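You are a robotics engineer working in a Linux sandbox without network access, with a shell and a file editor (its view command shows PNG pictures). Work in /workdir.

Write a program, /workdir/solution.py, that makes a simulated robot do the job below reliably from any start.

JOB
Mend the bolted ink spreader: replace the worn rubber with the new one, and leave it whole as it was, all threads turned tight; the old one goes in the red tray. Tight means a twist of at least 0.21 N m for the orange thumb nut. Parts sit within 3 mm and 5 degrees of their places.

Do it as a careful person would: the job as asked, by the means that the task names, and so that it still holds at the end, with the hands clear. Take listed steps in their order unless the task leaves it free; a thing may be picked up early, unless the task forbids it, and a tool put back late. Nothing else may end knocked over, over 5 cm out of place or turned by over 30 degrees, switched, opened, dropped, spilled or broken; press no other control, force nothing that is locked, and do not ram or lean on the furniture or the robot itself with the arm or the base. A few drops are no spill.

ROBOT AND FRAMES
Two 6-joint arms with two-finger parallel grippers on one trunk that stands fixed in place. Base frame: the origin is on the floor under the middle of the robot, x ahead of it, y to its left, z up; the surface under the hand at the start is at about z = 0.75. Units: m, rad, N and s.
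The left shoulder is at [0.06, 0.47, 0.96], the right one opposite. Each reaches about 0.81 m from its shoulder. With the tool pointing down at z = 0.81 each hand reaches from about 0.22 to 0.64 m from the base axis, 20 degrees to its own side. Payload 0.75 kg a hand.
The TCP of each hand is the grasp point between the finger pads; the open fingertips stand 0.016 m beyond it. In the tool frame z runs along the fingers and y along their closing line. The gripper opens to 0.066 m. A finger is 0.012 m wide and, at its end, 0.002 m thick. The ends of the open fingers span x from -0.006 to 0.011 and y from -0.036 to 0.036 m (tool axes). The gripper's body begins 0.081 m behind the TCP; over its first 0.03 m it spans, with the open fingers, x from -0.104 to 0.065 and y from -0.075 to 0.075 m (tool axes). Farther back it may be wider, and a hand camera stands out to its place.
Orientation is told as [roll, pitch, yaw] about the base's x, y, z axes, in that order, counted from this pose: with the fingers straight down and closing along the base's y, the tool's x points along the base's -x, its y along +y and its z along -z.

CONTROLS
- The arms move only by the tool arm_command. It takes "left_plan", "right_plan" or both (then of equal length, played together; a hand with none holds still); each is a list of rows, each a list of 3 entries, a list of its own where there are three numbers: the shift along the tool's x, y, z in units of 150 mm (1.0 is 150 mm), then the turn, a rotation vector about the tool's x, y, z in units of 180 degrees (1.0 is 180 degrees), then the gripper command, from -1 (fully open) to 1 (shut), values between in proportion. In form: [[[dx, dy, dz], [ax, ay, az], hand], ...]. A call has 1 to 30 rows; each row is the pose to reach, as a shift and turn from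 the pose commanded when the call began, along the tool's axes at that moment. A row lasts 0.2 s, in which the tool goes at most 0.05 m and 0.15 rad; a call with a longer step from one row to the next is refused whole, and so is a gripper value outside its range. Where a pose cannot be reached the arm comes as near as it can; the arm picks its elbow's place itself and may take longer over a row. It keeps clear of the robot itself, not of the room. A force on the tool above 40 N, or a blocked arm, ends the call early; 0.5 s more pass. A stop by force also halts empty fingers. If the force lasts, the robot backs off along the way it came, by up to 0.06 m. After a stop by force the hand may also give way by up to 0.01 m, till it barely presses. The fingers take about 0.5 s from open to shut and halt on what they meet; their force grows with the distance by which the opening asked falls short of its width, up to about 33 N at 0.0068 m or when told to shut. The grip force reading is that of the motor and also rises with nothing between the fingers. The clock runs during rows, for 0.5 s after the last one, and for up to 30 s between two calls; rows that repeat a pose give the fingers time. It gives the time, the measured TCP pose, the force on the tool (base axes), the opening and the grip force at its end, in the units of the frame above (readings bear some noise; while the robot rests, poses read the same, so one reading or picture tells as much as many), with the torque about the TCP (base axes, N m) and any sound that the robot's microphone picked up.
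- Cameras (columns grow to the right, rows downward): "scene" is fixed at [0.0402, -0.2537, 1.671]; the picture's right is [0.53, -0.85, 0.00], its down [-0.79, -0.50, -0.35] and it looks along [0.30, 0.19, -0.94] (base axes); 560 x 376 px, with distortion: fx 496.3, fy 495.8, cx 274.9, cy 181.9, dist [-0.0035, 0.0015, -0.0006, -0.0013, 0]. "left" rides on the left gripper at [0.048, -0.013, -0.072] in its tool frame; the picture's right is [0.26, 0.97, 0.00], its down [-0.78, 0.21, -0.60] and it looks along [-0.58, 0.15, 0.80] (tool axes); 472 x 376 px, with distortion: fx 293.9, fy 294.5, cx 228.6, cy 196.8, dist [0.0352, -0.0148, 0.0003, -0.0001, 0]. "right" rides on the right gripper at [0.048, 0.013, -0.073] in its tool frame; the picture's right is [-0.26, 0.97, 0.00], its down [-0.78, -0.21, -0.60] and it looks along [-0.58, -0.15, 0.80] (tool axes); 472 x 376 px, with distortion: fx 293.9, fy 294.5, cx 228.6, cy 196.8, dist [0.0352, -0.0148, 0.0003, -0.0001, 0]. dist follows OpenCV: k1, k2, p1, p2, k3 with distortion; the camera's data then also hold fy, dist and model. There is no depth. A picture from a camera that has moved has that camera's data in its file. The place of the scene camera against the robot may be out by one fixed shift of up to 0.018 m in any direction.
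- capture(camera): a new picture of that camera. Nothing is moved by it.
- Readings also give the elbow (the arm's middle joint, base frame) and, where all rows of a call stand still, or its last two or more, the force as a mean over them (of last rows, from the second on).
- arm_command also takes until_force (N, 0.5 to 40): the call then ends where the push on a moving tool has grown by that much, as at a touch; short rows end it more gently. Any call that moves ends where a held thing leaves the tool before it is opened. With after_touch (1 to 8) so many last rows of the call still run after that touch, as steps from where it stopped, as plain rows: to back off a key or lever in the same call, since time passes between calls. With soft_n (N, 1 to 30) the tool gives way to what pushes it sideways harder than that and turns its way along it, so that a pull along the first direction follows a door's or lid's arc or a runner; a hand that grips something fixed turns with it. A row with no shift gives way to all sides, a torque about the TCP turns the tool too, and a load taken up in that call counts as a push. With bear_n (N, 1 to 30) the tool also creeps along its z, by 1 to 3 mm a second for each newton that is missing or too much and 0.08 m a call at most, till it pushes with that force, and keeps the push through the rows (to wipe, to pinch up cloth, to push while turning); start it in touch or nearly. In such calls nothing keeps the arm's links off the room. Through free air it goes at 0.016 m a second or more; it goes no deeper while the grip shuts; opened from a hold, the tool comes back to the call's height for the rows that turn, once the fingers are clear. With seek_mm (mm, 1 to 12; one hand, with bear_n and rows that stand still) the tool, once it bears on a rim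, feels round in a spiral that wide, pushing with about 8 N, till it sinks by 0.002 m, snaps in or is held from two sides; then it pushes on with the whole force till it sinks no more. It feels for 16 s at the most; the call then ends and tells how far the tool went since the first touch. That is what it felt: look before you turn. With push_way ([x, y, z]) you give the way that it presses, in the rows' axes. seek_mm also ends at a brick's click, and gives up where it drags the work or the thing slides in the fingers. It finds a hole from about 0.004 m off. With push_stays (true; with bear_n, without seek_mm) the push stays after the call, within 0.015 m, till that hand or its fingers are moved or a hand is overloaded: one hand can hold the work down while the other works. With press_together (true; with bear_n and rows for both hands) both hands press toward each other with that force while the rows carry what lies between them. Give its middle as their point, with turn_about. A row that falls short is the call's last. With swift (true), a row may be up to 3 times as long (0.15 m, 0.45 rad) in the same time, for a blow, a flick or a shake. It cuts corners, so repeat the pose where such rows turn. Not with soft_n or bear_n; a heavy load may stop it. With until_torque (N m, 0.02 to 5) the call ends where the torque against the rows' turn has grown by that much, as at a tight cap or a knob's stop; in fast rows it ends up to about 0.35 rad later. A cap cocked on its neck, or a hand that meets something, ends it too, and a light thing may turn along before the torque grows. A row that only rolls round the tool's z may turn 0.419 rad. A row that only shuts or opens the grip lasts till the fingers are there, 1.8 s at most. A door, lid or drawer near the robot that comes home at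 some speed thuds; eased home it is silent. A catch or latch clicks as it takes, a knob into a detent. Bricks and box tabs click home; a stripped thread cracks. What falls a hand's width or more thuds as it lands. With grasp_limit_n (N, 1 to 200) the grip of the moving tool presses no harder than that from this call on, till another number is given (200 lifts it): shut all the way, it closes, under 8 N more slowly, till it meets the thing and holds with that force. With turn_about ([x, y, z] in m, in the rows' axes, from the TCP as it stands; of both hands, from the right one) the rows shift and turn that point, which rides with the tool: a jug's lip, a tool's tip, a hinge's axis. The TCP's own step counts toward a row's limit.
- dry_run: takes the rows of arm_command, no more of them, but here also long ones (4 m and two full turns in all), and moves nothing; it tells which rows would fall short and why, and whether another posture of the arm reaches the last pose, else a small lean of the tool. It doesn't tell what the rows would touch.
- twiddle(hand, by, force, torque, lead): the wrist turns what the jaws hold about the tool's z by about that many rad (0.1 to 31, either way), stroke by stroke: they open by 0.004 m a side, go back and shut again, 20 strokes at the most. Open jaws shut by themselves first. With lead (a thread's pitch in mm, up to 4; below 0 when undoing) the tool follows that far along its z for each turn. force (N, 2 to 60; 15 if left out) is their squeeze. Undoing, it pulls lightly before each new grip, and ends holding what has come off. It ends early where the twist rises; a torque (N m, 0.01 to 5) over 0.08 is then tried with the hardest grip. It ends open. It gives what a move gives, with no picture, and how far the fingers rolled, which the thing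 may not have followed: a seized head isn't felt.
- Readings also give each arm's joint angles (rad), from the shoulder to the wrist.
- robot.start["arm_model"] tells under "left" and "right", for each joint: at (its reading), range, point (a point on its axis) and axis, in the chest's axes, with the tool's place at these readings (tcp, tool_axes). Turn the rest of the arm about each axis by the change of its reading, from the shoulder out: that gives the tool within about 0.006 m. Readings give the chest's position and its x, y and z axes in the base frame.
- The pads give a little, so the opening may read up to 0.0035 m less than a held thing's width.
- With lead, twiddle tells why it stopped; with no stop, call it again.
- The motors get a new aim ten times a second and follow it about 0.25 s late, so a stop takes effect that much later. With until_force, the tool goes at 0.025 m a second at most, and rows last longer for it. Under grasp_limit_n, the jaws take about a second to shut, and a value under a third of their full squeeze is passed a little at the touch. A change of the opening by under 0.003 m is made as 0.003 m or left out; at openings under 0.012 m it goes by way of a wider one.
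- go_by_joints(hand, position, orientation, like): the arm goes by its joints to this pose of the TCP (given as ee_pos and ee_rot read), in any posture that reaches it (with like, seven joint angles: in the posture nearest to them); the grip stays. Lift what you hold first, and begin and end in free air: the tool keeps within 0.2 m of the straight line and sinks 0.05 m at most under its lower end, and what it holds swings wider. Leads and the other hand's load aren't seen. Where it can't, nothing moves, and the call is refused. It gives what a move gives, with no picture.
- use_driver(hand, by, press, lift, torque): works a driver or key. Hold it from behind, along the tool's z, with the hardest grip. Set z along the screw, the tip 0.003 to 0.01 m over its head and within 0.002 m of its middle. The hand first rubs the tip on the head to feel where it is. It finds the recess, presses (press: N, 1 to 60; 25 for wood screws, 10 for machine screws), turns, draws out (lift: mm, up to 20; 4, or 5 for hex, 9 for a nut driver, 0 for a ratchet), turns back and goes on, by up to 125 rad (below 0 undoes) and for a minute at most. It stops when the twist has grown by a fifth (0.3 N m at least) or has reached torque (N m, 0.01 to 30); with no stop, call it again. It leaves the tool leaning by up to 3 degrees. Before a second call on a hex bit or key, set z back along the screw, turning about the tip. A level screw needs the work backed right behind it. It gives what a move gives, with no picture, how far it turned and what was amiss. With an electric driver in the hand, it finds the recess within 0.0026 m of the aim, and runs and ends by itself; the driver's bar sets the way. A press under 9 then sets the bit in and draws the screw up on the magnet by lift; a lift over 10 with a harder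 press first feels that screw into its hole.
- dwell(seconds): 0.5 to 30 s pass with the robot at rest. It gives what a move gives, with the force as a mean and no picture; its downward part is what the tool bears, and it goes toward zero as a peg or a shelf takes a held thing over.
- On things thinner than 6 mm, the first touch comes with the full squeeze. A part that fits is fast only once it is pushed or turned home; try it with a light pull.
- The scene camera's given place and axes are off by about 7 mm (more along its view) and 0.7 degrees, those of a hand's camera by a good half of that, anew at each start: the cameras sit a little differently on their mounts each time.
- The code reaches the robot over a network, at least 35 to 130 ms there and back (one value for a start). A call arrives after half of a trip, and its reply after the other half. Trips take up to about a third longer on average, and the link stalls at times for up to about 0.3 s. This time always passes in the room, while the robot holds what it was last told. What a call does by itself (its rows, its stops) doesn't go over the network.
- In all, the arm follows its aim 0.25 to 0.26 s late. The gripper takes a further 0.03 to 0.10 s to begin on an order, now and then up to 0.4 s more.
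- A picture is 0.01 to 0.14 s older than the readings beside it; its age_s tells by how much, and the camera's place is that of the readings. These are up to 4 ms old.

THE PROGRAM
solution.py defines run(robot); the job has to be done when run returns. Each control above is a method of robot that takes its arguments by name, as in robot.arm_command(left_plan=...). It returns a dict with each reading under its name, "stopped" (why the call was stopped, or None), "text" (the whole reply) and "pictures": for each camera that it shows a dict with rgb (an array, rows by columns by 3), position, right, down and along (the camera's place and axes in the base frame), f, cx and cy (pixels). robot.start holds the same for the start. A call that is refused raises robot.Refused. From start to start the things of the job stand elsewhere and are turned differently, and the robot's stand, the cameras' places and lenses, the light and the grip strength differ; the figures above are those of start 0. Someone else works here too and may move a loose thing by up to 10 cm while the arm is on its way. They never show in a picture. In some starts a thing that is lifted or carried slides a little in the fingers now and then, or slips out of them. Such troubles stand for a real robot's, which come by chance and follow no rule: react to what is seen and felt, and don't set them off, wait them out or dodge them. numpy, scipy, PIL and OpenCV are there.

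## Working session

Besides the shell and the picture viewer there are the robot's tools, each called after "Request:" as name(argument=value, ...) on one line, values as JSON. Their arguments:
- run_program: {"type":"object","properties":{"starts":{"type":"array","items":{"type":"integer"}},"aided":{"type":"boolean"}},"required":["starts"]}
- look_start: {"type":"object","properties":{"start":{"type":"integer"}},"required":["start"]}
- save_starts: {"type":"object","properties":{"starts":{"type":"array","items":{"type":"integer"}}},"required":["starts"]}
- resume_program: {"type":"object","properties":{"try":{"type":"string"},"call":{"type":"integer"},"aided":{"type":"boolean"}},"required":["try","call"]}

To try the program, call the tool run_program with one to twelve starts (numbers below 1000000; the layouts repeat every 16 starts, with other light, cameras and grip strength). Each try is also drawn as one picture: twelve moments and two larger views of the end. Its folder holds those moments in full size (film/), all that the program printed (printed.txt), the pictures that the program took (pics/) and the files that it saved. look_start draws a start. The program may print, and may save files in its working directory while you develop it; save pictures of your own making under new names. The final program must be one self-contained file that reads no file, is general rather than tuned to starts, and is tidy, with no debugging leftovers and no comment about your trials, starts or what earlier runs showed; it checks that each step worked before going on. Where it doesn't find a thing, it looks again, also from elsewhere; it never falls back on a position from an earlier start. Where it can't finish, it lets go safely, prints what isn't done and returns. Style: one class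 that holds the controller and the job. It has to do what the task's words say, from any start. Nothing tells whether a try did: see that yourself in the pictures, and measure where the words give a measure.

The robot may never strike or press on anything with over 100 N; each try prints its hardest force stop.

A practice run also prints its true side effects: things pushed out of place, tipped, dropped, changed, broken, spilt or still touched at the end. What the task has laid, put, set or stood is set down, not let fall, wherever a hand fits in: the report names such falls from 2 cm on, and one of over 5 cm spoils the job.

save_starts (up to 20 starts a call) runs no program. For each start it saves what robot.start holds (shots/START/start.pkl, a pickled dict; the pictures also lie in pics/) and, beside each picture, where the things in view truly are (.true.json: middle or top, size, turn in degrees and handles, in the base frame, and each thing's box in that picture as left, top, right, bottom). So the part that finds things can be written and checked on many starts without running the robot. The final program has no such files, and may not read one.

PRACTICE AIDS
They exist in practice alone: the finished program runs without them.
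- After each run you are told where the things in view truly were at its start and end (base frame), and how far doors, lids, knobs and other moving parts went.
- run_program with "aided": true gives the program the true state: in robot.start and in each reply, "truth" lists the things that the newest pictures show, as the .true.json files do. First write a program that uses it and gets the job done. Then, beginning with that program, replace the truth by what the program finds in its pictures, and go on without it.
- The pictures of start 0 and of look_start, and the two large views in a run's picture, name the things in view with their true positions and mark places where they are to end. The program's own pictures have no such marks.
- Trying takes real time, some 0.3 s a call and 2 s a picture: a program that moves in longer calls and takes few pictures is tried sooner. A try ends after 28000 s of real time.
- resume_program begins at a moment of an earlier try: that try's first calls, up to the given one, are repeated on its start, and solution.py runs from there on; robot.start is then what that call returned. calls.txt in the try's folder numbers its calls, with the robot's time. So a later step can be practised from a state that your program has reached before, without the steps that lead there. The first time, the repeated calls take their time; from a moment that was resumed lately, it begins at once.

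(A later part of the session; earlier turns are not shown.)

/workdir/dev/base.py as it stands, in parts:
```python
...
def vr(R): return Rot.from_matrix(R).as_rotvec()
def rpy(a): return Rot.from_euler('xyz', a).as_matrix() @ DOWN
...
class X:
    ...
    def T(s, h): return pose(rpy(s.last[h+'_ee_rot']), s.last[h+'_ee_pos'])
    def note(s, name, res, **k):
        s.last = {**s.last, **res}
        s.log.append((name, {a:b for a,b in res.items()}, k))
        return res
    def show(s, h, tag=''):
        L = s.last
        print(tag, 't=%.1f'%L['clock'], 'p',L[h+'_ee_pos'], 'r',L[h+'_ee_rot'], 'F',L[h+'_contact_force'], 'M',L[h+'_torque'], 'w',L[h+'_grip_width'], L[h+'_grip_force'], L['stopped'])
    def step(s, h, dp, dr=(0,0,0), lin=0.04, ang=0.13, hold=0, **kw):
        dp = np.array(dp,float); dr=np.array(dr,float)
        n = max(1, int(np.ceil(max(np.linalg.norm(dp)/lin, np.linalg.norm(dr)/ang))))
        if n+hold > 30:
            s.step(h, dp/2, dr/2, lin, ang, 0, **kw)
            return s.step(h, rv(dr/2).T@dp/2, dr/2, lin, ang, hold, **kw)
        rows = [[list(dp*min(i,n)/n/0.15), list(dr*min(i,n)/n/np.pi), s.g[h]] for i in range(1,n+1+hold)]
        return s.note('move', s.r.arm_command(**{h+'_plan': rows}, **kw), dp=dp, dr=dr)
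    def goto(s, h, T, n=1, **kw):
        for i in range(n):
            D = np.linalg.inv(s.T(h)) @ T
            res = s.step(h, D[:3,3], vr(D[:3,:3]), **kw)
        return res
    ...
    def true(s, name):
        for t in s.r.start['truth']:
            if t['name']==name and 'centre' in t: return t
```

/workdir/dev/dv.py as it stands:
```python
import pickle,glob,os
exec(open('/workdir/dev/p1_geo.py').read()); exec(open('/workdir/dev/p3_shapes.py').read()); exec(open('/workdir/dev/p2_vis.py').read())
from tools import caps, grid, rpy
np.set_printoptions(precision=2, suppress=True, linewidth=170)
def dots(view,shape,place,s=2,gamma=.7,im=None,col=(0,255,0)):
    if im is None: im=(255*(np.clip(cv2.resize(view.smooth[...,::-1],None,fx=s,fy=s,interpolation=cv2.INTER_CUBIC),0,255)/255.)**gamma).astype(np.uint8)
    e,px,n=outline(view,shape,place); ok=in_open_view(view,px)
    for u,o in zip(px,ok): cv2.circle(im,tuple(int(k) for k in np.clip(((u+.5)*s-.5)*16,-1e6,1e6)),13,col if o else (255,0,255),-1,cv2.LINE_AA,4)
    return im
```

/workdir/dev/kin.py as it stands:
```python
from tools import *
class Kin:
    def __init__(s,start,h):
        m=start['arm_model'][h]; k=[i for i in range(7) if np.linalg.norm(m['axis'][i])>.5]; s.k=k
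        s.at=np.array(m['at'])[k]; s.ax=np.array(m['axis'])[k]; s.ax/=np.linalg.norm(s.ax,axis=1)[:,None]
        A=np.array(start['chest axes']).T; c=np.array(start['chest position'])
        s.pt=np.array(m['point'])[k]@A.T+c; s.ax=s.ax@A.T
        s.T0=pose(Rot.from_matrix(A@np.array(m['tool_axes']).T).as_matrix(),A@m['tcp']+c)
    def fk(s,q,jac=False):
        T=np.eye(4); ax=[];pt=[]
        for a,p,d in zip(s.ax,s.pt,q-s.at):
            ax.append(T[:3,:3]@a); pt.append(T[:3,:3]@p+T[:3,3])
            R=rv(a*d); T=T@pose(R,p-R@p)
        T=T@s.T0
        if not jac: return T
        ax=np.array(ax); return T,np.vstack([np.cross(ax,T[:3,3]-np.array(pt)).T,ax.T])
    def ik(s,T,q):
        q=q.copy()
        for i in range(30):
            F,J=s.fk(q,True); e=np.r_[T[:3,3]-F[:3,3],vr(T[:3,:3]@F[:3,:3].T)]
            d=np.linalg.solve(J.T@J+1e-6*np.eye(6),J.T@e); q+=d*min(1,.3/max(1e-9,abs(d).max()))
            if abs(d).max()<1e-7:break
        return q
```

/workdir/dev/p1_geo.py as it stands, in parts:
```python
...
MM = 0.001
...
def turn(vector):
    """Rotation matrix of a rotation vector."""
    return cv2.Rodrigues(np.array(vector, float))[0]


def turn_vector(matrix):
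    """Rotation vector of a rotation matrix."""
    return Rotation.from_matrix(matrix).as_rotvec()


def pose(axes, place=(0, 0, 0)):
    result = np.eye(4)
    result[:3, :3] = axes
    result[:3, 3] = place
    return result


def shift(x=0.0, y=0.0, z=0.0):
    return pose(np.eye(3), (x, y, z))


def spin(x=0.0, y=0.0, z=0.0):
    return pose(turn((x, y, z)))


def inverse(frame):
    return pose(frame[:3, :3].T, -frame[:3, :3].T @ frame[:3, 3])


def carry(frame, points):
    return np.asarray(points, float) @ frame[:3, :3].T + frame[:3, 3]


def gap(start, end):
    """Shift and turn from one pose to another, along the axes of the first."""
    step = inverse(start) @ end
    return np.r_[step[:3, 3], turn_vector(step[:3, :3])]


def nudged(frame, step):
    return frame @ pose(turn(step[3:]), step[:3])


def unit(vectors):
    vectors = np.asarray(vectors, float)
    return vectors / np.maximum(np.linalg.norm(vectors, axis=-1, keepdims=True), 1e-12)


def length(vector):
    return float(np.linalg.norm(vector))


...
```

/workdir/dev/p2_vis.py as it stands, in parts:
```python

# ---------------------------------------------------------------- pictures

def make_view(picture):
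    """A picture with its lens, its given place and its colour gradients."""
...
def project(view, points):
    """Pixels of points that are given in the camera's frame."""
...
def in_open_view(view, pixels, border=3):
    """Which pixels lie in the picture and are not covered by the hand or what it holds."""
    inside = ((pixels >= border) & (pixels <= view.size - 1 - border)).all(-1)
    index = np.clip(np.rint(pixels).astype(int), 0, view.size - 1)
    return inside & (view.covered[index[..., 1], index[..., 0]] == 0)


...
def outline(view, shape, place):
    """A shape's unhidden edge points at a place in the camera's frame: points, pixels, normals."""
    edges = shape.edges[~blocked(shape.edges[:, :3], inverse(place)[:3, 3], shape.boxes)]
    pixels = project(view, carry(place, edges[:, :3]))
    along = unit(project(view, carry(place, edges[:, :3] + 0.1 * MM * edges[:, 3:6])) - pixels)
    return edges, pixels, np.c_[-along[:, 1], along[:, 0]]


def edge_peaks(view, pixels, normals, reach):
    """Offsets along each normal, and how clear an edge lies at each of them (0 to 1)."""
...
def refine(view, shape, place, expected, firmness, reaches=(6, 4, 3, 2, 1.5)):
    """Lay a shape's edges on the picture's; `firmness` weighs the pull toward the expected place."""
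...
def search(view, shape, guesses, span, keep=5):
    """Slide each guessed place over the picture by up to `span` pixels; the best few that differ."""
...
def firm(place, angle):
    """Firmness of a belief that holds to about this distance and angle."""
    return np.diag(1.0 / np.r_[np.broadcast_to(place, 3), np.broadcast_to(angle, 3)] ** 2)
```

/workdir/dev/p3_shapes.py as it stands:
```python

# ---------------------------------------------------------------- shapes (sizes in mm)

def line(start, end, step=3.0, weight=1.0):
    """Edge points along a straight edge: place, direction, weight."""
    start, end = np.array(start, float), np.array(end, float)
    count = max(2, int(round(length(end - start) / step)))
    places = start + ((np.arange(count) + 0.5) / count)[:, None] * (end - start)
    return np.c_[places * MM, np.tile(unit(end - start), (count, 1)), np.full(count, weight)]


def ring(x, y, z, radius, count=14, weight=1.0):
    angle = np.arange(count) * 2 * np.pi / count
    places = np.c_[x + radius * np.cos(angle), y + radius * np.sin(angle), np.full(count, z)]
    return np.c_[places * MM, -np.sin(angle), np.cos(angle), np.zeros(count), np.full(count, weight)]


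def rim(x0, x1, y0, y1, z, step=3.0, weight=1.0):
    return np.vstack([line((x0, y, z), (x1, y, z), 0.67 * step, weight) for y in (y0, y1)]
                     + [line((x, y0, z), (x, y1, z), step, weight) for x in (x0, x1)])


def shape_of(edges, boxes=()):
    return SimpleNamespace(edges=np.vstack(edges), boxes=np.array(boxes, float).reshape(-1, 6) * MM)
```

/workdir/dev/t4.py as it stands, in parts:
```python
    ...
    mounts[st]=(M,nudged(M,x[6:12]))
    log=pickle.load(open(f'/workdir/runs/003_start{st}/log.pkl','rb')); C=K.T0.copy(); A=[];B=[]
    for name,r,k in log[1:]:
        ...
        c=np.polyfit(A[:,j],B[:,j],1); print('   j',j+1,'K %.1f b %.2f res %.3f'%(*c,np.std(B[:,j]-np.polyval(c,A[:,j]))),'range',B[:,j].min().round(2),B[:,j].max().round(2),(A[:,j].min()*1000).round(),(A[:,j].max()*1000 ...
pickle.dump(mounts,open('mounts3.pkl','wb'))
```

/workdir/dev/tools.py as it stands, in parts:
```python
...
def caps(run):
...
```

View /workdir/v/a.png

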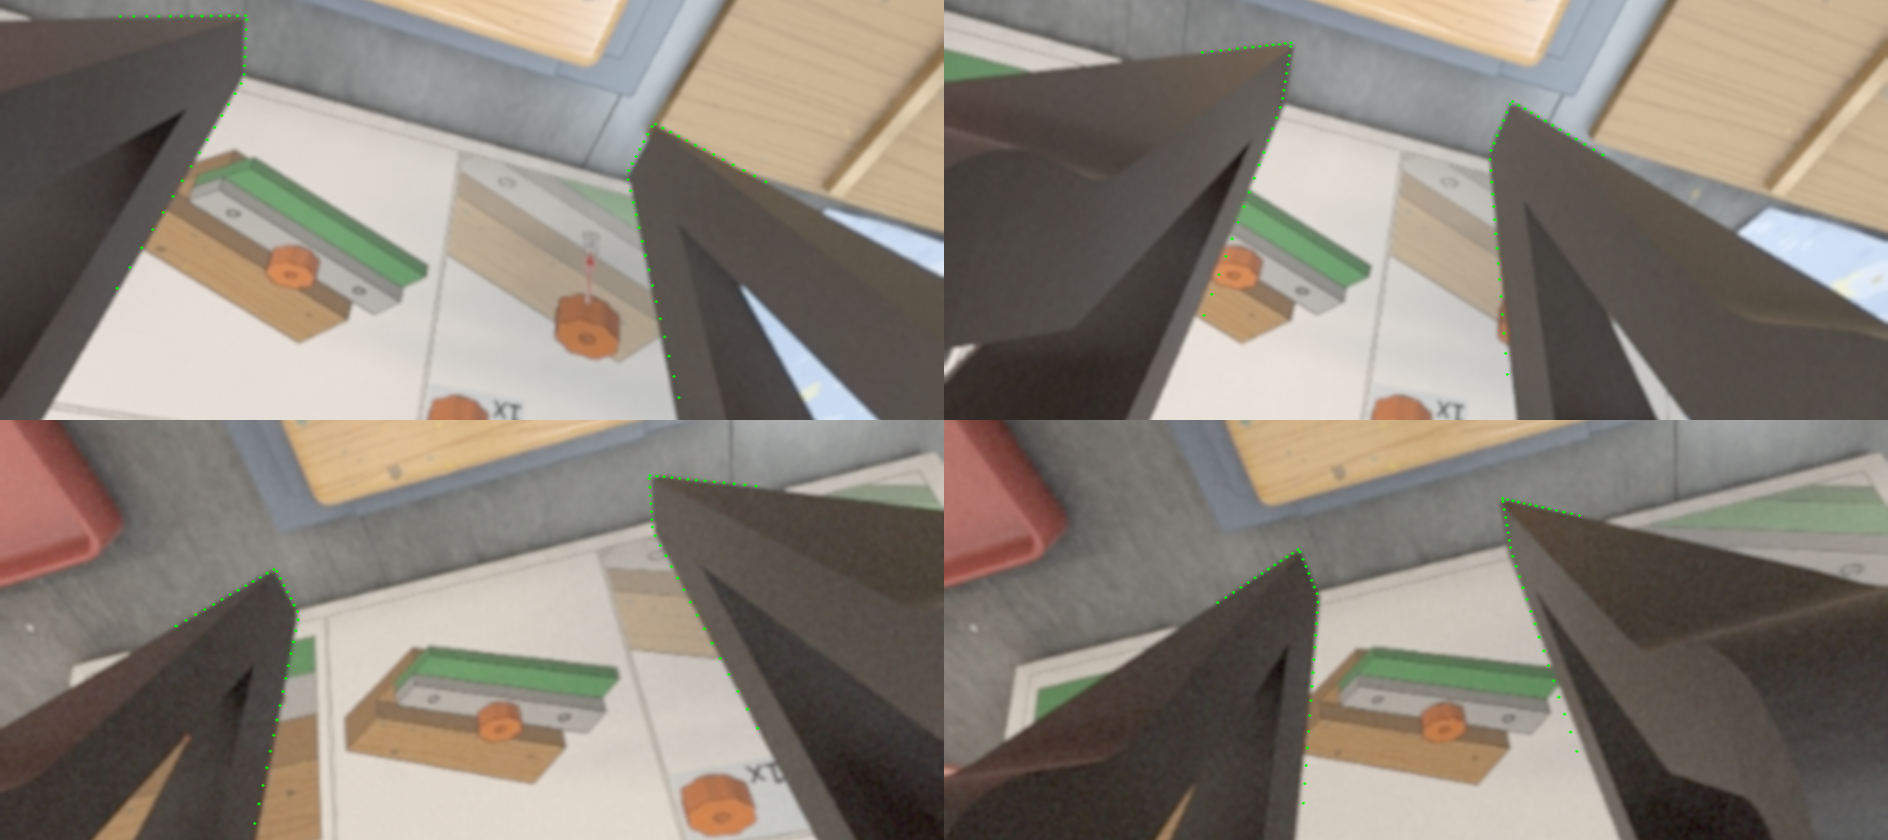

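```bash
cd /workdir/dev && cat > t5.py <<'EOF'
from dv import *
from scipy.optimize import least_squares
mounts=pickle.load(open('mounts3.pkl','rb'))
def fingers(w,g):
    xa,xb,th,sf,sx,sy,yo,si,zb=g; E=[]
    for s in (1,-1):
        y=w/2*1000+yo
        for (a,b),c in zip((((xa,s*y,16),(xb,s*y,16)),((xb,s*y,16+zb),(xb-sf*45,s*(y+si*45),-29)),((xa,s*(y+th),16),(xa+sx*24,s*(y+th+sy*24),-8))),(8,16,14)):
            E.append(line(a,b,length(np.subtract(a,b))/c))
    return shape_of(E)
g=np.array([7,-4,0,.15,.24,.33,.5,.04,0]); sts=[7,10,3,4]; V={};X={}
for st in sts:
    C=[p for p in caps(f'003_start{st}') if p['tag']=='open']; V[st]=[(make_view(p),p['last'][p['cam']+'_grip_width']) for p in C[:4]]
    v,w=V[st][0]; X0=inverse(mounts[st][0]); S=fingers(w,g)
    r=max([refine(v,S,q,X0,firm(.006,.005)) for q in search(v,S,[shift(z=d)@X0 for d in(-.006,0,.006)],40)],key=lambda r:r.count); X[st]=r.place; print(st,r.match)
for it,reach in enumerate((7,5,4,3,2,2)):
    D=[]
    for st in sts:
        for v,w in V[st]:
            e,px,n=outline(v,fingers(w,g),X[st]); o,c=edge_peaks(v,px,n,reach); b=(c*np.exp(-.5*(o/reach)**2)).argmax(1); i=np.arange(len(b))
            ok=in_open_view(v,px)&(c[i,b]>.5); D.append((st,v,w,ok,px+o[i,b][:,None]*n,n))
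    def res(x):
        r=[]
        for st,v,w,ok,q,n in D:
            k=sts.index(st); e=fingers(w,x[:9]).edges
            r.append(((project(v,carry(nudged(X[st],x[9+6*k:15+6*k]),e[:,:3]))-q)*n).sum(1)[ok]/.4)
        for k,st in enumerate(sts):
            Mk=inverse(nudged(X[st],x[9+6*k:15+6*k])); r.append(gap(mounts[st][0],Mk)[3:]/.005)
            r.append((Mk[:2,3]-mounts[st][1][:2,3])/.0003)
        r.append([x[8]*10])
        return np.concatenate(r)
    R=least_squares(res,np.r_[g,np.zeros(24)],loss='soft_l1',x_scale=np.r_[[1,1,1,.02,.02,.02,1,.02,1],([.001]*3+[.01]*3)*4]); g=R.x[:9]
    for k,st in enumerate(sts): X[st]=nudged(X[st],R.x[9+6*k:15+6*k])
    print(np.round(g,3).tolist(),np.median(abs(R.fun))*.4)
for st in sts: print(st,inverse(X[st])[:3,3]*1000,mounts[st][1][:3,3]*1000,np.degrees(gap(mounts[st][0],inverse(X[st]))[3:]),np.degrees(gap(mounts[st][0],mounts[st][1])[3:]))
for st in range(16):
    d=pickle.load(open(f'../shots/{st}/start.pkl','rb')); o=[]
    for h in ('left','right'):
        v=make_view(d['pictures'][h]); X0=inverse(v.camera)@pose(rpy(d[h+'_ee_rot']),d[h+'_ee_pos']); S=fingers(d[h+'_grip_width'],g)
        r=max([refine(v,S,q,X0,firm(.004,.005)) for q in search(v,S,[shift(z=d)@X0 for d in(-.006,0,.006)],40)],key=lambda r:r.count)
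        o+=[round(r.match,2),(inverse(r.place)[:3,3]-inverse(X0)[:3,3])*1000,np.degrees(gap(X0,r.place)[3:])]
    print(st,*o)
EOF
python3 t5.py
```

```text
7 0.6260704760912582
10 0.7176457458983336
3 0.648729570435475
4 0.7645271607123177
[9.031, -0.938, 1.495, 0.322, 0.209, 0.408, -0.019, 0.087, -0.033] 0.11475442072925346
[8.881, -0.974, 1.89, 0.36, 0.199, 0.433, -0.036, 0.098, -0.05] 0.10677901444889121
[8.854, -0.985, 1.965, 0.363, 0.199, 0.432, -0.038, 0.1, -0.075] 0.10736385108333411
[8.849, -0.982, 1.988, 0.363, 0.199, 0.431, -0.041, 0.1, -0.071] 0.1075951869378095
[8.85, -0.979, 1.995, 0.363, 0.199, 0.431, -0.042, 0.1, -0.072] 0.10716721779864875
[8.85, -0.98, 1.992, 0.363, 0.199, 0.431, -0.042, 0.1, -0.072] 0.10649800844743701
7 [ 47.36 -12.18 -75.92] [ 46.99 -11.83 -88.42] [-0.05  0.1   0.17] [-0.23  0.08  0.09]
10 [ 52.13  12.69 -75.24] [ 51.84  12.31 -75.61] [ 0.09 -0.22  0.06] [-0.07 -0.07 -0.05]
3 [ 44.91 -10.66 -70.88] [ 45.57 -10.26 -73.79] [ 0.04  0.46 -0.44] [-0.21 -0.06 -0.09]
4 [ 49.34  16.72 -76.88] [ 49.54  16.95 -62.97] [-0.12 -0.13  0.5 ] [-0.31  0.13  0.03]
0 0.97 [-0.08  1.53  3.81] [0.06 0.08 0.23] 0.95 [ 2.44  6.91 -2.19] [-0.17 -0.18  0.14]
1 0.98 [-5.07 -3.2  -2.54] [ 0.15 -0.02  0.19] 0.95 [3.87 0.77 0.42] [ 0.21 -0.16 -0.31]
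2 0.96 [-0.58 -0.99 -4.67] [ 0.04 -0.33  0.15] 0.96 [7.3  1.34 0.11] [ 0.09 -0.11 -0.07]
3 0.96 [-3.91  2.42  1.61] [-0.02  0.06  0.53] 0.99 [ 4.33 -4.06 -3.43] [ 0.14  0.03 -0.16]
4 0.95 [3.8  4.6  1.03] [-0.1  -0.04  0.35] 0.95 [ 0.83  3.32 -4.08] [ 0.14  0.12 -0.5 ]
5 0.99 [ 5.61 -1.75 -7.11] [ 0.3   0.02 -0.23] 0.96 [ 5.11  3.23 -5.61] [-0.24  0.    0.12]
6 0.96 [-2.19  0.55 -1.74] [-0.02  0.   -0.08] 0.97 [ 3.66 -0.77 -0.98] [ 0.06 -0.04  0.21]
7 0.94 [-0.94  0.05 -3.65] [ 0.15  0.13 -0.09] 0.93 [-0.63  1.44  2.43] [-0.2   0.19 -0.03]
8 0.98 [ 1.05 -0.98 -0.5 ] [ 0.08  0.04 -0.02] 0.93 [ 0.37 -3.81  2.85] [ 0.01 -0.09 -0.36]
9 0.96 [-2.92  4.81  7.49] [ 0.4  -0.19  0.07] 0.88 [-4.15  1.19  1.94] [-0.08  0.08  0.02]
10 0.95 [ 2.19 -3.66 -3.59] [-0.05 -0.29  0.18] 0.95 [ 4.05  0.19 -2.1 ] [-0.08 -0.05 -0.1 ]
11 0.94 [0.28 2.07 0.99] [ 0.15  0.18 -0.11] 0.98 [ 5.55  0.02 -8.29] [-0.05 -0.08 -0.26]
12 0.97 [-2.96  4.42 -1.79] [ 0.16 -0.12  0.03] 0.98 [ 3.92 -3.29  1.79] [-0.42  0.17  0.27]
13 0.96 [-5.76 -0.77  3.41] [ 0.07 -0.12  0.53] 0.97 [ 6.27  4.52 -7.49] [-0.04 -0.11  0.01]
14 0.98 [ 4.21 -1.47  2.35] [-0.01 -0.04  0.2 ] 0.98 [ 3.73 -0.51 -3.86] [ 0.16 -0.08 -0.07]
15 0.94 [ 2.06 -1.26 -4.66] [0.25 0.18 0.07] 0.91 [-1.42  1.66  2.87] [ 0.2  -0.32 -0.45]
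```

```bash
cd /workdir
cat > dev/e3.py <<'EOF'
def run(robot):
    x = X(robot)
    S = np.array(x.true('clamp bar')['centre']); S[2]=0.8
    h = 'left' if S[1]>0 else 'right'; o = 'right' if h=='left' else 'left'; sg = 1 if h=='left' else -1
    x.goto(o, pose(rpy((0,0,0)), (0.33,-sg*0.33,1.0)))
    K=Kin(robot.start,h); C=K.T0.copy()
    def to(T,**k):
        nonlocal C
        D=np.linalg.inv(C)@T; r=x.step(h,D[:3,3],vr(D[:3,:3]),**k); C=T.copy(); return r
    to(pose(rpy((0,0,1.57*sg)), S+(-0.01,0,0.055)))
    qc0=K.ik(C,np.array(x.last[h+'_joint angles'])[K.k]); d=np.zeros(6); rng=np.random.default_rng(1)
    amp=np.array([8,28,22,16,16,14])*.001; way=np.ones(6); data=[]
    for i in range(110):
        d+=way*amp*rng.uniform(0.05,0.35,6)
        way=np.where(d>amp*rng.uniform(.8,1.1,6),-1,np.where(d<-amp*rng.uniform(.8,1.1,6),1,way))
        r=to(K.fk(qc0+d))
        data.append((qc0+d,r))
        if i%10==9: data.append((qc0+d,x.note('dwell',robot.dwell(seconds=1.5))))
    pickle.dump(data,open('play.pkl','wb'))
EOF
(cat dev/base.py; tail -n +2 dev/kin.py; cat dev/e3.py) > solution.py
```

```text
(no output)
```

Request:
run_program(starts=[7,14], aided=true)

```text
start 7: the program ran to its end; ended at 116 s after 123 calls; force stops 0; side effects: none; picture: runs/004_start7/film.png
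truly, at the start (base frame, m): new rubber middle [0.396, 0.272, 0.77], turned 68.0 degrees; clamp bar middle [0.455, 0.04, 0.789], turned -90.0 degrees; orange thumb nut middle [0.455, 0.04, 0.802], turned -90.0 degrees; worn rubber middle [0.444, 0.04, 0.779], turned -90.0 degrees; red tray top [0.436, -0.19, 0.754], turned -72.0 degrees; spares board middle [0.436, 0.278, 0.758], turned -91.0 degrees; spreader handle middle [0.486, 0.04, 0.783], turned -90.0 degrees; spreader jig middle [0.475, 0.04, 0.762], turned -90.0 degrees; red tray middle [0.436, -0.19, 0.764], turned -72.0 degrees; spreader leaflet middle [0.685, 0.01, 0.883], turned -90.0 degrees; foam offcut middle [0.685, 0.294, 0.752], its own corners [[0.608, 0.375, 0.752], [0.595, 0.232, 0.752], [0.759, 0.237, 0.752], [0.776, 0.334, 0.752]], 100% lying open; flowered cloth middle [0.693, 0.361, 0.753], its own corners [[0.585, 0.475, 0.753], [0.575, 0.272, 0.751], [0.789, 0.33, 0.756], [0.765, 0.422, 0.752]], 100% lying open; rubber band middle [0.508, -0.381, 0.751], turned -90.0 degrees; cloth scrap middle [0.576, 0.458, 0.751], its own corners [[0.549, 0.504, 0.751], [0.554, 0.441, 0.751], [0.593, 0.414, 0.751], [0.613, 0.474, 0.751]], 100% lying open; cord offcut middle [0.561, -0.382, 0.752]
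truly, at the end (base frame, m): new rubber middle [0.396, 0.272, 0.77], turned 68.0 degrees; clamp bar middle [0.455, 0.04, 0.789], turned -90.0 degrees; orange thumb nut middle [0.455, 0.04, 0.802], turned -90.0 degrees; worn rubber middle [0.444, 0.04, 0.779], turned -90.0 degrees; red tray top [0.436, -0.19, 0.754], turned -72.0 degrees; spreader handle middle [0.486, 0.04, 0.783], turned -90.0 degrees; spreader jig middle [0.475, 0.04, 0.762], turned -90.0 degrees; spreader leaflet middle [0.685, 0.01, 0.883], turned -90.0 degrees; spares board middle [0.436, 0.278, 0.758], turned -91.0 degrees; red tray middle [0.436, -0.19, 0.764], turned -72.0 degrees; rubber band middle [0.508, -0.381, 0.751], turned -90.0 degrees; rubber band middle [0.53, -0.455, 0.754], turned -90.0 degrees; cardboard sheet middle [0.425, -0.54, 0.752], turned -90.0 degrees; masking tape wad middle [0.482, -0.515, 0.758], turned -115.0 degrees; rubber band middle [0.532, -0.451, 0.752], turned -90.0 degrees; cord offcut middle [0.561, -0.382, 0.752]

start 14: the program ran to its end; ended at 116 s after 123 calls; force stops 0; side effects: none; picture: runs/004_start14/film.png
truly, at the start (base frame, m): new rubber middle [0.294, 0.218, 0.765], turned -118.0 degrees; clamp bar middle [0.355, -0.16, 0.789], turned -90.0 degrees; orange thumb nut middle [0.355, -0.16, 0.802], turned -90.0 degrees; worn rubber middle [0.344, -0.16, 0.779], turned -90.0 degrees; red tray top [0.337, -0.359, 0.754], turned -92.0 degrees; spares board middle [0.349, 0.087, 0.758], turned -93.0 degrees; spreader handle middle [0.386, -0.16, 0.783], turned -90.0 degrees; spreader jig middle [0.375, -0.16, 0.762], turned -90.0 degrees; spreader leaflet middle [0.57, -0.189, 0.883], turned -89.0 degrees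; red tray middle [0.337, -0.359, 0.764], turned -92.0 degrees; foam offcut middle [0.585, 0.094, 0.752], its own corners [[0.508, 0.175, 0.752], [0.495, 0.032, 0.752], [0.659, 0.037, 0.752], [0.676, 0.134, 0.752]], 100% lying open; flowered cloth middle [0.593, 0.162, 0.753], its own corners [[0.485, 0.275, 0.753], [0.475, 0.072, 0.751], [0.689, 0.13, 0.756], [0.665, 0.222, 0.752]], 100% lying open; jar lid middle [0.514, -0.626, 0.813], turned -90.0 degrees; cloth scrap middle [0.476, 0.258, 0.751], its own corners [[0.449, 0.304, 0.751], [0.454, 0.241, 0.751], [0.493, 0.214, 0.751], [0.513, 0.274, 0.751]], 100% lying open; cord offcut middle [0.461, -0.582, 0.752]; rubber band middle [0.408, -0.581, 0.751], turned -90.0 degrees
truly, at the end (base frame, m): new rubber middle [0.294, 0.218, 0.765], turned -118.0 degrees; clamp bar middle [0.355, -0.16, 0.789], turned -90.0 degrees; orange thumb nut middle [0.355, -0.16, 0.802], turned -90.0 degrees; worn rubber middle [0.344, -0.16, 0.779], turned -90.0 degrees; red tray top [0.337, -0.359, 0.754], turned -92.0 degrees; spreader handle middle [0.386, -0.16, 0.783], turned -90.0 degrees; spreader jig middle [0.375, -0.16, 0.762], turned -90.0 degrees; red tray middle [0.337, -0.359, 0.764], turned -92.0 degrees; spreader leaflet middle [0.57, -0.189, 0.883], turned -89.0 degrees; spares board middle [0.349, 0.087, 0.758], turned -93.0 degrees; cloth scrap middle [0.476, 0.258, 0.751], its own corners [[0.449, 0.304, 0.751], [0.454, 0.241, 0.751], [0.493, 0.214, 0.751], [0.513, 0.274, 0.751]], 100% lying open; foam offcut middle [0.585, 0.094, 0.752], its own corners [[0.508, 0.175, 0.752], [0.495, 0.032, 0.752], [0.659, 0.037, 0.752], [0.676, 0.134, 0.752]], 100% lying open; flowered cloth middle [0.593, 0.162, 0.753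], its own corners [[0.485, 0.275, 0.753], [0.475, 0.072, 0.751], [0.689, 0.13, 0.756], [0.665, 0.222, 0.752]], 100% lying open; plastic sleeve middle [0.748, -0.174, 0.84], its own corners [[0.723, -0.05, 0.84], [0.729, -0.3, 0.84], [0.773, -0.299, 0.84], [0.767, -0.049, 0.84]], 100% lying open; rubber band middle [0.408, -0.581, 0.751], turned -90.0 degrees; cord offcut middle [0.461, -0.582, 0.752]
```

```bash
cd /workdir/dev && cat > plot.py <<'EOF'
import numpy as np, cv2
def plot(series,w=600,h=260,title='',pts=False):
    im=np.full((h,w,3),255,np.uint8); X=np.concatenate([s[0] for s in series]);Y=np.concatenate([s[1] for s in series])
    f=lambda x,y:np.c_[35+(np.asarray(x)-X.min())/(np.ptp(X)+1e-9)*(w-45),h-20-(np.asarray(y)-Y.min())/(np.ptp(Y)+1e-9)*(h-40)].astype(np.int32)
    cv2.polylines(im,[f([X.min(),X.max()],[0,0])],False,(180,180,180));cv2.polylines(im,[f([0,0],[Y.min(),Y.max()])],False,(180,180,180))
    for s,c in zip(series,[(200,0,0),(0,0,220),(0,150,0),(150,0,150),(0,150,200),(0,0,0)]):
        P=f(s[0],s[1])
        if not pts: cv2.polylines(im,[P],False,c,1,cv2.LINE_AA)
        for p in P: cv2.circle(im,tuple(map(int,p)),2,c,-1)
    for t,p in (('%.1f'%Y.max(),(0,24)),('%.1f'%Y.min(),(0,h-18)),('%.1f'%X.min(),(30,h-4)),('%.1f'%X.max(),(w-45,h-4)),(title,(w//2-40,12))): cv2.putText(im,t,p,0,.4,(0,0,0))
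    return im
EOF
cat > t6.py <<'EOF'
from kin import *; from plot import plot
rows=[]
for st,h in ((7,'left'),(14,'right')):
    K=Kin(pickle.load(open(f'/workdir/shots/{st}/start.pkl','rb')),h)
    D=pickle.load(open(f'/workdir/runs/004_start{st}/play.pkl','rb')); Q=[];QC=[];dw=[]
    for qc,r in D:
        q0=np.array(r[h+'_joint angles'])[K.k]; T=pose(rpy(r[h+'_ee_rot']),r[h+'_ee_pos']); F,J=K.fk(q0,True)
        W=1/np.array([.0002]*3+[.0006]*3); e=np.r_[T[:3,3]-F[:3,3],vr(T[:3,:3]@F[:3,:3].T)]
        A=np.vstack([J*W[:,None],np.eye(6)/.0006]); Q.append(q0+np.linalg.lstsq(A,np.r_[e*W,np.zeros(6)],rcond=None)[0]); dw.append(len(QC)>0 and np.all(QC[-1]==qc)); QC.append(qc)
    Q=np.array(Q)*1000;QC=np.array(QC)*1000; dw=np.array(dw)[1:]
    print('dwell creep',np.round(np.diff(Q,axis=0)[dw].std(0),2),np.round(np.diff(Q,axis=0)[dw].mean(0),2))
    rows+=[plot([((QC-Q)[1:,j],np.diff(Q[:,j]))],w=460,h=230,title=f'{st} j{j+1} dq vs lag after',pts=True) for j in range(6)]
cv2.imwrite('../v/a.png',np.vstack([np.hstack(rows[i:i+3]) for i in range(0,12,3)]))
EOF
python3 t6.py
```

```text
dwell creep [0.17 2.47 3.1  0.58 2.99 0.86] [-0.11 -1.22  0.99 -0.28 -0.58  0.23]
dwell creep [0.11 0.91 0.81 1.22 0.83 0.77] [-0.03 -0.25 -0.12 -0.02  0.02  0.12]
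```

View /workdir/v/a.png

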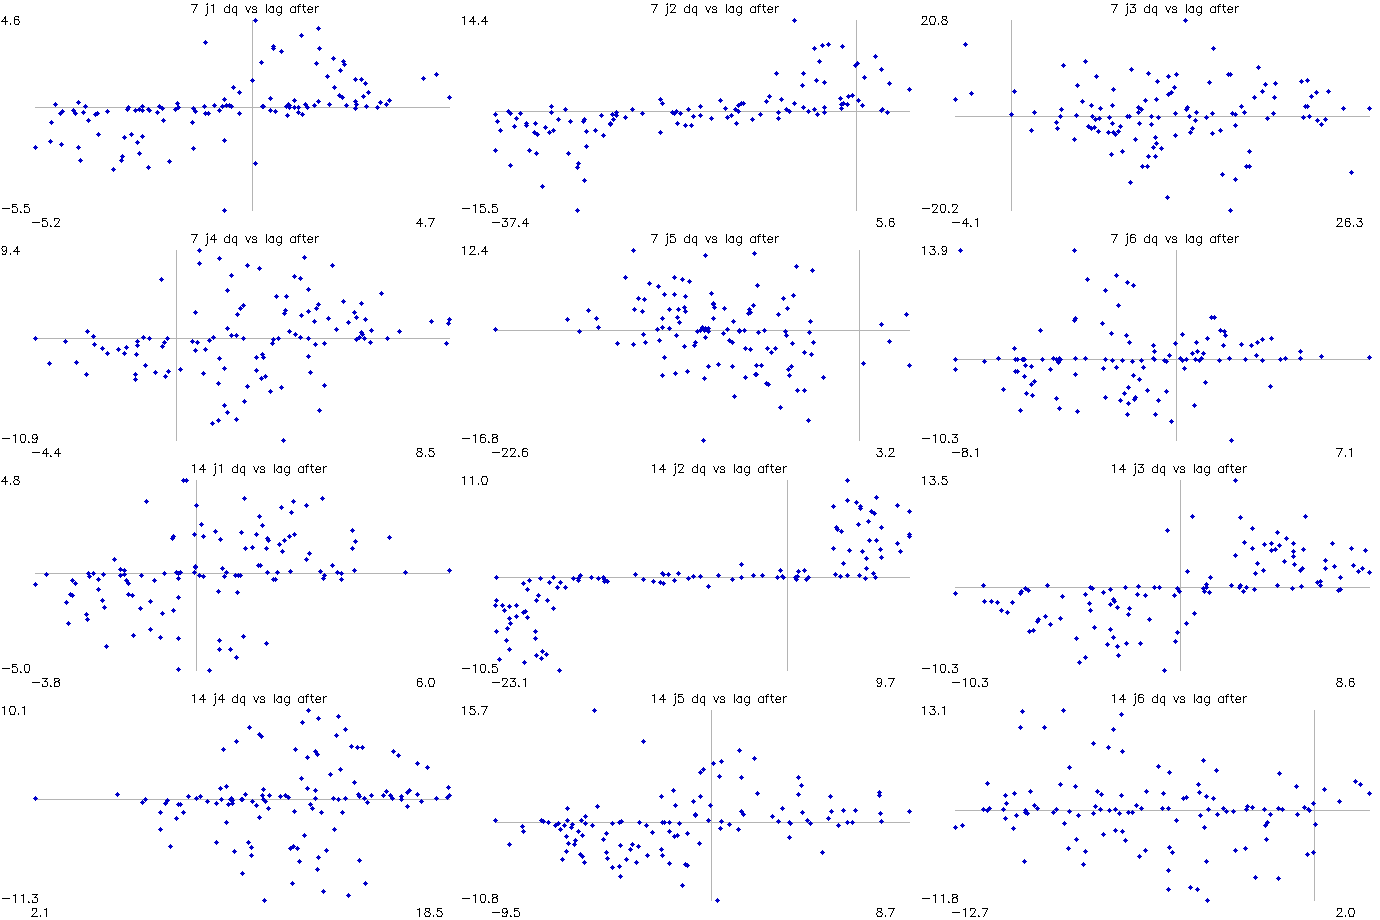

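```bash
cd /workdir/dev && cat >> t6.py <<'EOF'
    
EOF
sed -e 's|rows+=\[plot.*|n=np.arange(len(Q))[:70]; rows+=[plot([(n,QC[:70,j]-QC[0,j]),(n,Q[:70,j]-QC[0,j]),(n[1:][dw[:69]],(Q[1:70,j]-QC[0,j])[dw[:69]])],w=600,h=230,title=f"{st} j{j+1}") for j in range(6)]|' t6.py > t6b.py; python3 t6b.py
```

```text
dwell creep [0.17 2.47 3.1  0.58 2.99 0.86] [-0.11 -1.22  0.99 -0.28 -0.58  0.23]
dwell creep [0.11 0.91 0.81 1.22 0.83 0.77] [-0.03 -0.25 -0.12 -0.02  0.02  0.12]
```

View /workdir/v/a.png

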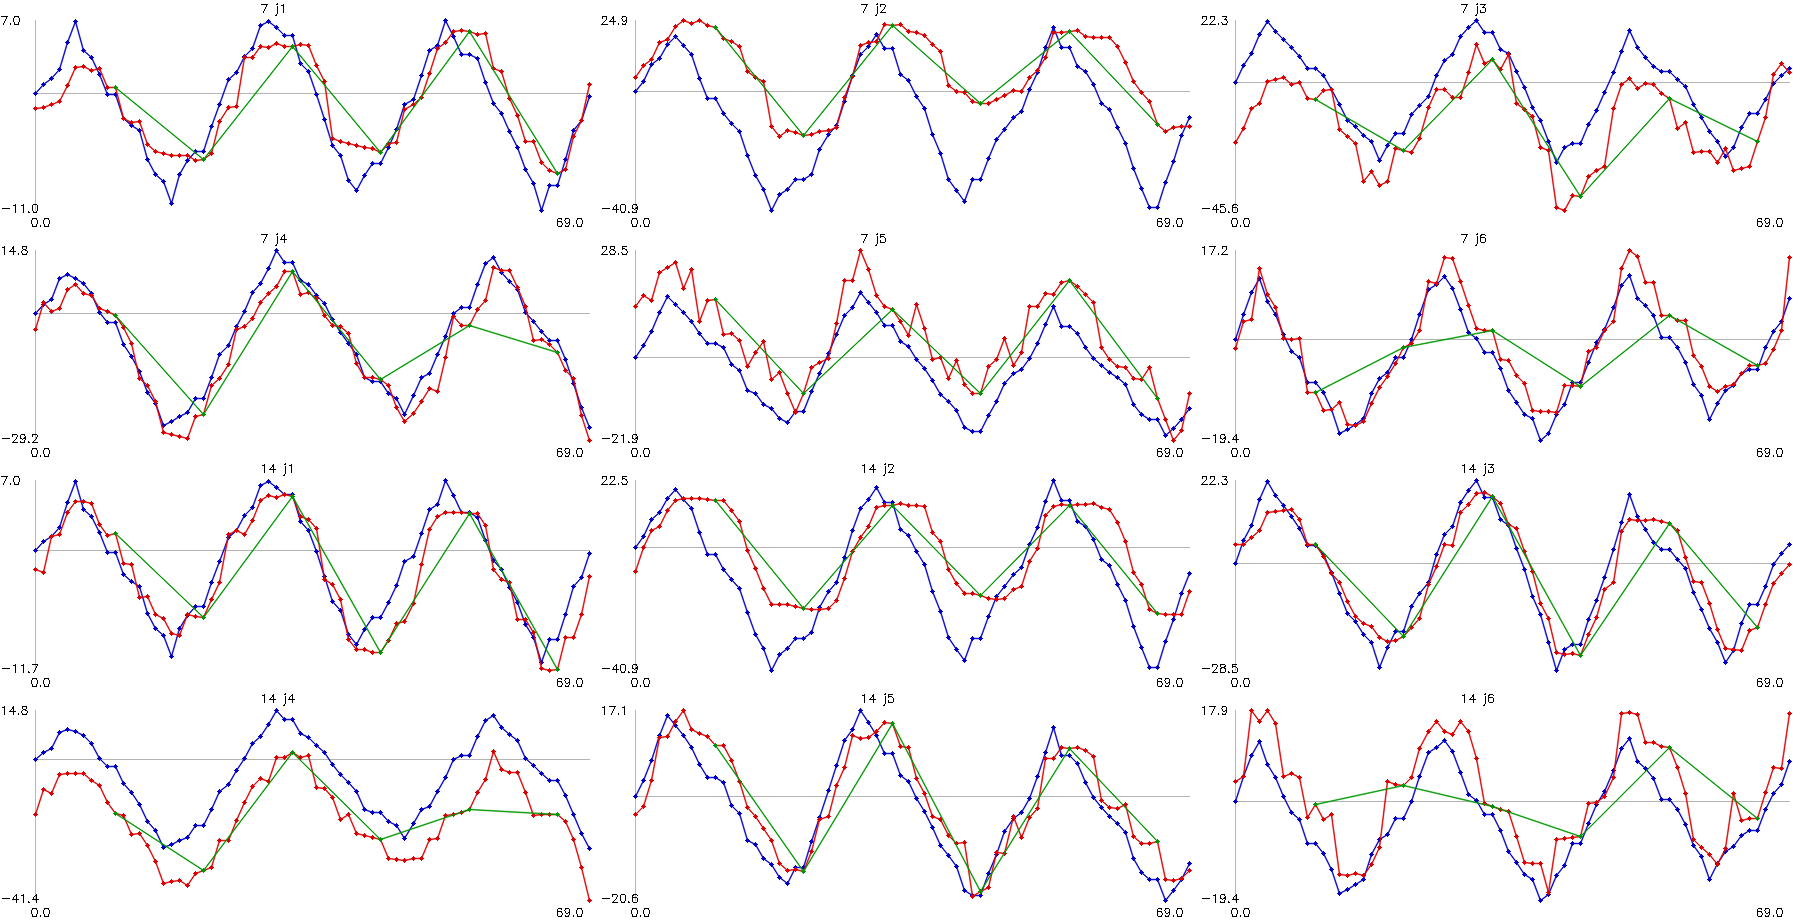

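```bash
cd /workdir/dev && cat > p4_kin.py <<'EOF'

# ---------------------------------------------------------------- arm model

DOWNWARD = pose(np.diag([-1.0, 1.0, -1.0]))             # the tool at roll, pitch and yaw zero
SLACK = np.array([2.5, 13.0, 4.5, 2.0, 2.5, 2.0]) * MM  # half the dead band of each joint, rad


def make_arm(start, side):
    """Kinematics and state of one arm."""
    model = start["arm_model"][side]
    used = [i for i, axis in enumerate(model["axis"]) if length(axis) > 0.5]
    chest = pose(Rotation.from_matrix(np.array(start["chest axes"]).T).as_matrix(), start["chest position"])
    return SimpleNamespace(
        side=side, used=used,
        at=np.array(model["at"])[used],
        limits=np.array(model["range"])[used],
        axes=unit(np.array(model["axis"])[used] @ chest[:3, :3].T),
        points=carry(chest, np.array(model["point"])[used]),
        rest=chest @ pose(Rotation.from_matrix(np.array(model["tool_axes"]).T).as_matrix(), model["tcp"]),
        offsets=np.zeros(6), slack=np.zeros(6), grip=-1.0, mount=None, mount_firmness=None,
        sightings=[], held=None)


def forward(arm, joints):
    """The tool's pose at these joint angles, and its Jacobian in the base frame."""
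    frame, axes, points = np.eye(4), [], []
    for axis, point, angle in zip(arm.axes, arm.points, joints - arm.at):
        axes.append(frame[:3, :3] @ axis)
        points.append(frame[:3, :3] @ point + frame[:3, 3])
        rotation = turn(axis * angle)
        frame = frame @ pose(rotation, point - rotation @ point)
    frame = frame @ arm.rest
    return frame, np.vstack([np.cross(axes, frame[:3, 3] - np.array(points)).T, np.array(axes).T])


def base_gap(start, end):
    """Shift and turn from one pose to another, along the base's axes."""
    return np.r_[end[:3, 3] - start[:3, 3], turn_vector(end[:3, :3] @ start[:3, :3].T)]


def solve_joints(arm, target, joints):
    """Joint angles near the given ones that put the tool at the target; None if there are none."""
    joints = joints.copy()
    for _ in range(40):
        frame, jacobian = forward(arm, joints)
        error = base_gap(frame, target)
        if length(error) < 2e-5:
            return joints
        step = np.linalg.solve(jacobian.T @ jacobian + 1e-5 * np.eye(6), jacobian.T @ error)
        joints += step * min(1.0, 0.4 / np.abs(step).max())
        joints[2] = max(joints[2], arm.limits[2, 0])
    return None

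EOF
cat > c1_arm.py <<'EOF'

class SpreaderRepair:
    """Arm control, perception and the job itself."""

    def __init__(self, robot):
        self.robot = robot
        self.readings = dict(robot.start)
        self.arms = {side: make_arm(robot.start, side) for side in ("left", "right")}

    # ------------------------------------------------------------ readings

    def call(self, control, **arguments):
        reply = getattr(self.robot, control)(**arguments)
        self.readings.update(reply)
        return reply

    def reading(self, arm, name):
        return np.array(self.readings[f"{arm.side}_{name}"], float)

    def width(self, arm):
        return float(self.reading(arm, "grip_width"))

    def read_pose(self, arm):
        axes = Rotation.from_euler("xyz", self.reading(arm, "ee_rot")).as_matrix()
        return pose(axes @ DOWNWARD[:3, :3], self.reading(arm, "ee_pos"))

    def joints(self, arm):
        """The joint readings, sharpened by the pose reading."""
        joints = self.reading(arm, "joint angles")[arm.used]
        frame, jacobian = forward(arm, joints)
        weights = 1 / np.repeat([0.2 * MM, 0.6 * MM], 3)
        matrix = np.vstack([jacobian * weights[:, None], np.eye(6) / (0.6 * MM)])
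        error = np.r_[base_gap(frame, self.read_pose(arm)) * weights, np.zeros(6)]
        return joints + np.linalg.lstsq(matrix, error, rcond=None)[0]

    def tool(self, arm):
        """Where the tool is, with the joints' offsets allowed for."""
        return forward(arm, self.joints(arm) + arm.offsets)[0]

    # ------------------------------------------------------------ motion

    def command(self, arm, steps, **options):
        """Play steps (shift and turn along the tool's axes) from the pose last commanded."""
        rows = [[(step[:3] / 0.15).tolist(), (step[3:] / np.pi).tolist(), arm.grip] for step in steps]
        return self.call("arm_command", **{f"{arm.side}_plan": rows}, **options)

    def play(self, arm, path, dead=0.0007, **options):
        """Lead the joints through a path, taking up each one's slack the way it goes."""
        start = self.joints(arm)
        aim = start + arm.slack * SLACK
        origin, slack, last, steps = forward(arm, aim)[0], arm.slack.copy(), start, []
        for joints in path:
            going = np.abs(joints - last) > dead
            slack = np.where(going, 0.9 * np.sign(joints - last), 0.7 * slack if len(path) == 1 else slack)
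            last = np.where(going, joints, last)
            steps.append(gap(origin, forward(arm, joints + slack * SLACK)[0]))
        reply = self.command(arm, steps, **options)
        arm.slack = np.clip((path[-1] + slack * SLACK - self.joints(arm)) / SLACK, -1, 1)
        return reply

    def path_to(self, arm, target, stride=0.03):
        """Joint readings along a straight line to the target."""
        joints = self.joints(arm) + arm.offsets
        start = forward(arm, joints)[0]
        way = base_gap(start, target)
        count = int(max(1, np.ceil(length(way[:3]) / stride), np.ceil(length(way[3:]) / 0.11)))
        path = []
        for part in np.arange(1, count + 1) / count:
            between = pose(turn(part * way[3:]) @ start[:3, :3], start[:3, 3] + part * way[:3])
            joints = solve_joints(arm, between, joints)
            path.append(joints - arm.offsets)
        return path

    def move(self, arm, target, stride=0.03, **options):
        while True:
            path = self.path_to(arm, target, stride)
            reply = self.play(arm, path[:30], **options)
            if len(path) <= 30 or reply["stopped"]:
                return reply

    def settle(self, arm, target, aside=0.5 * MM, height=1.5 * MM, tries=8, mode=0):
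        """Creep onto the target, leaving small errors to the light joints."""
        scale = np.array([aside, aside, height, 0.014, 0.014, 0.008])
        for i in range(tries):
            joints = self.joints(arm)
            frame, jacobian = forward(arm, joints + arm.offsets)
            error = base_gap(frame, target) / scale
            LOG.append((mode, i, error * scale))
            if length(error[:2]) < 1 and np.abs(error[2:]).max() < 1:
                return True
            if mode == 0:
                self.command(arm, [0.8 * gap(frame, target)]); arm.slack[:] = 0
                continue
            stiff = np.array([1, 2, 1, 0.5, 0.5, 0.3]) / (0.01 if mode == 1 else 0.04)
            matrix = np.vstack([jacobian / scale[:, None], np.diag(stiff)])
            step = np.linalg.lstsq(matrix, np.r_[error, np.zeros(6)], rcond=None)[0]
            self.play(arm, [joints + 0.85 * step])
        return False
EOF
cat > e4.py <<'EOF'
LOG=[]
import pickle
def run(robot):
    j=SpreaderRepair(robot)
    S=np.array([t for t in robot.start['truth'] if t['name']=='clamp bar'][0]['centre']); S[2]=.8
    h,o,sg=('left','right',1) if S[1]>0 else ('right','left',-1)
    a=j.arms[h]
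    j.move(j.arms[o],shift(.33,-sg*.33,1.0)@DOWNWARD)
    rng=np.random.default_rng(0)
    for i in range(24):
        T=shift(*(S+(0,0,.05)+rng.uniform(-1,1,3)*[.008,.008,.012]))@spin(z=1.57*sg)@DOWNWARD
        j.move(a,T); j.settle(a,T,mode=i%3)
        T=shift(z=-.008)@T
        j.move(a,T,stride=.002); LOG.append((9,0,base_gap(j.tool(a),T)))
    pickle.dump(LOG,open('log.pkl','wb'))
EOF
cat p1_geo.py p4_kin.py c1_arm.py e4.py > ../solution.py
```

```text
(no output)
```

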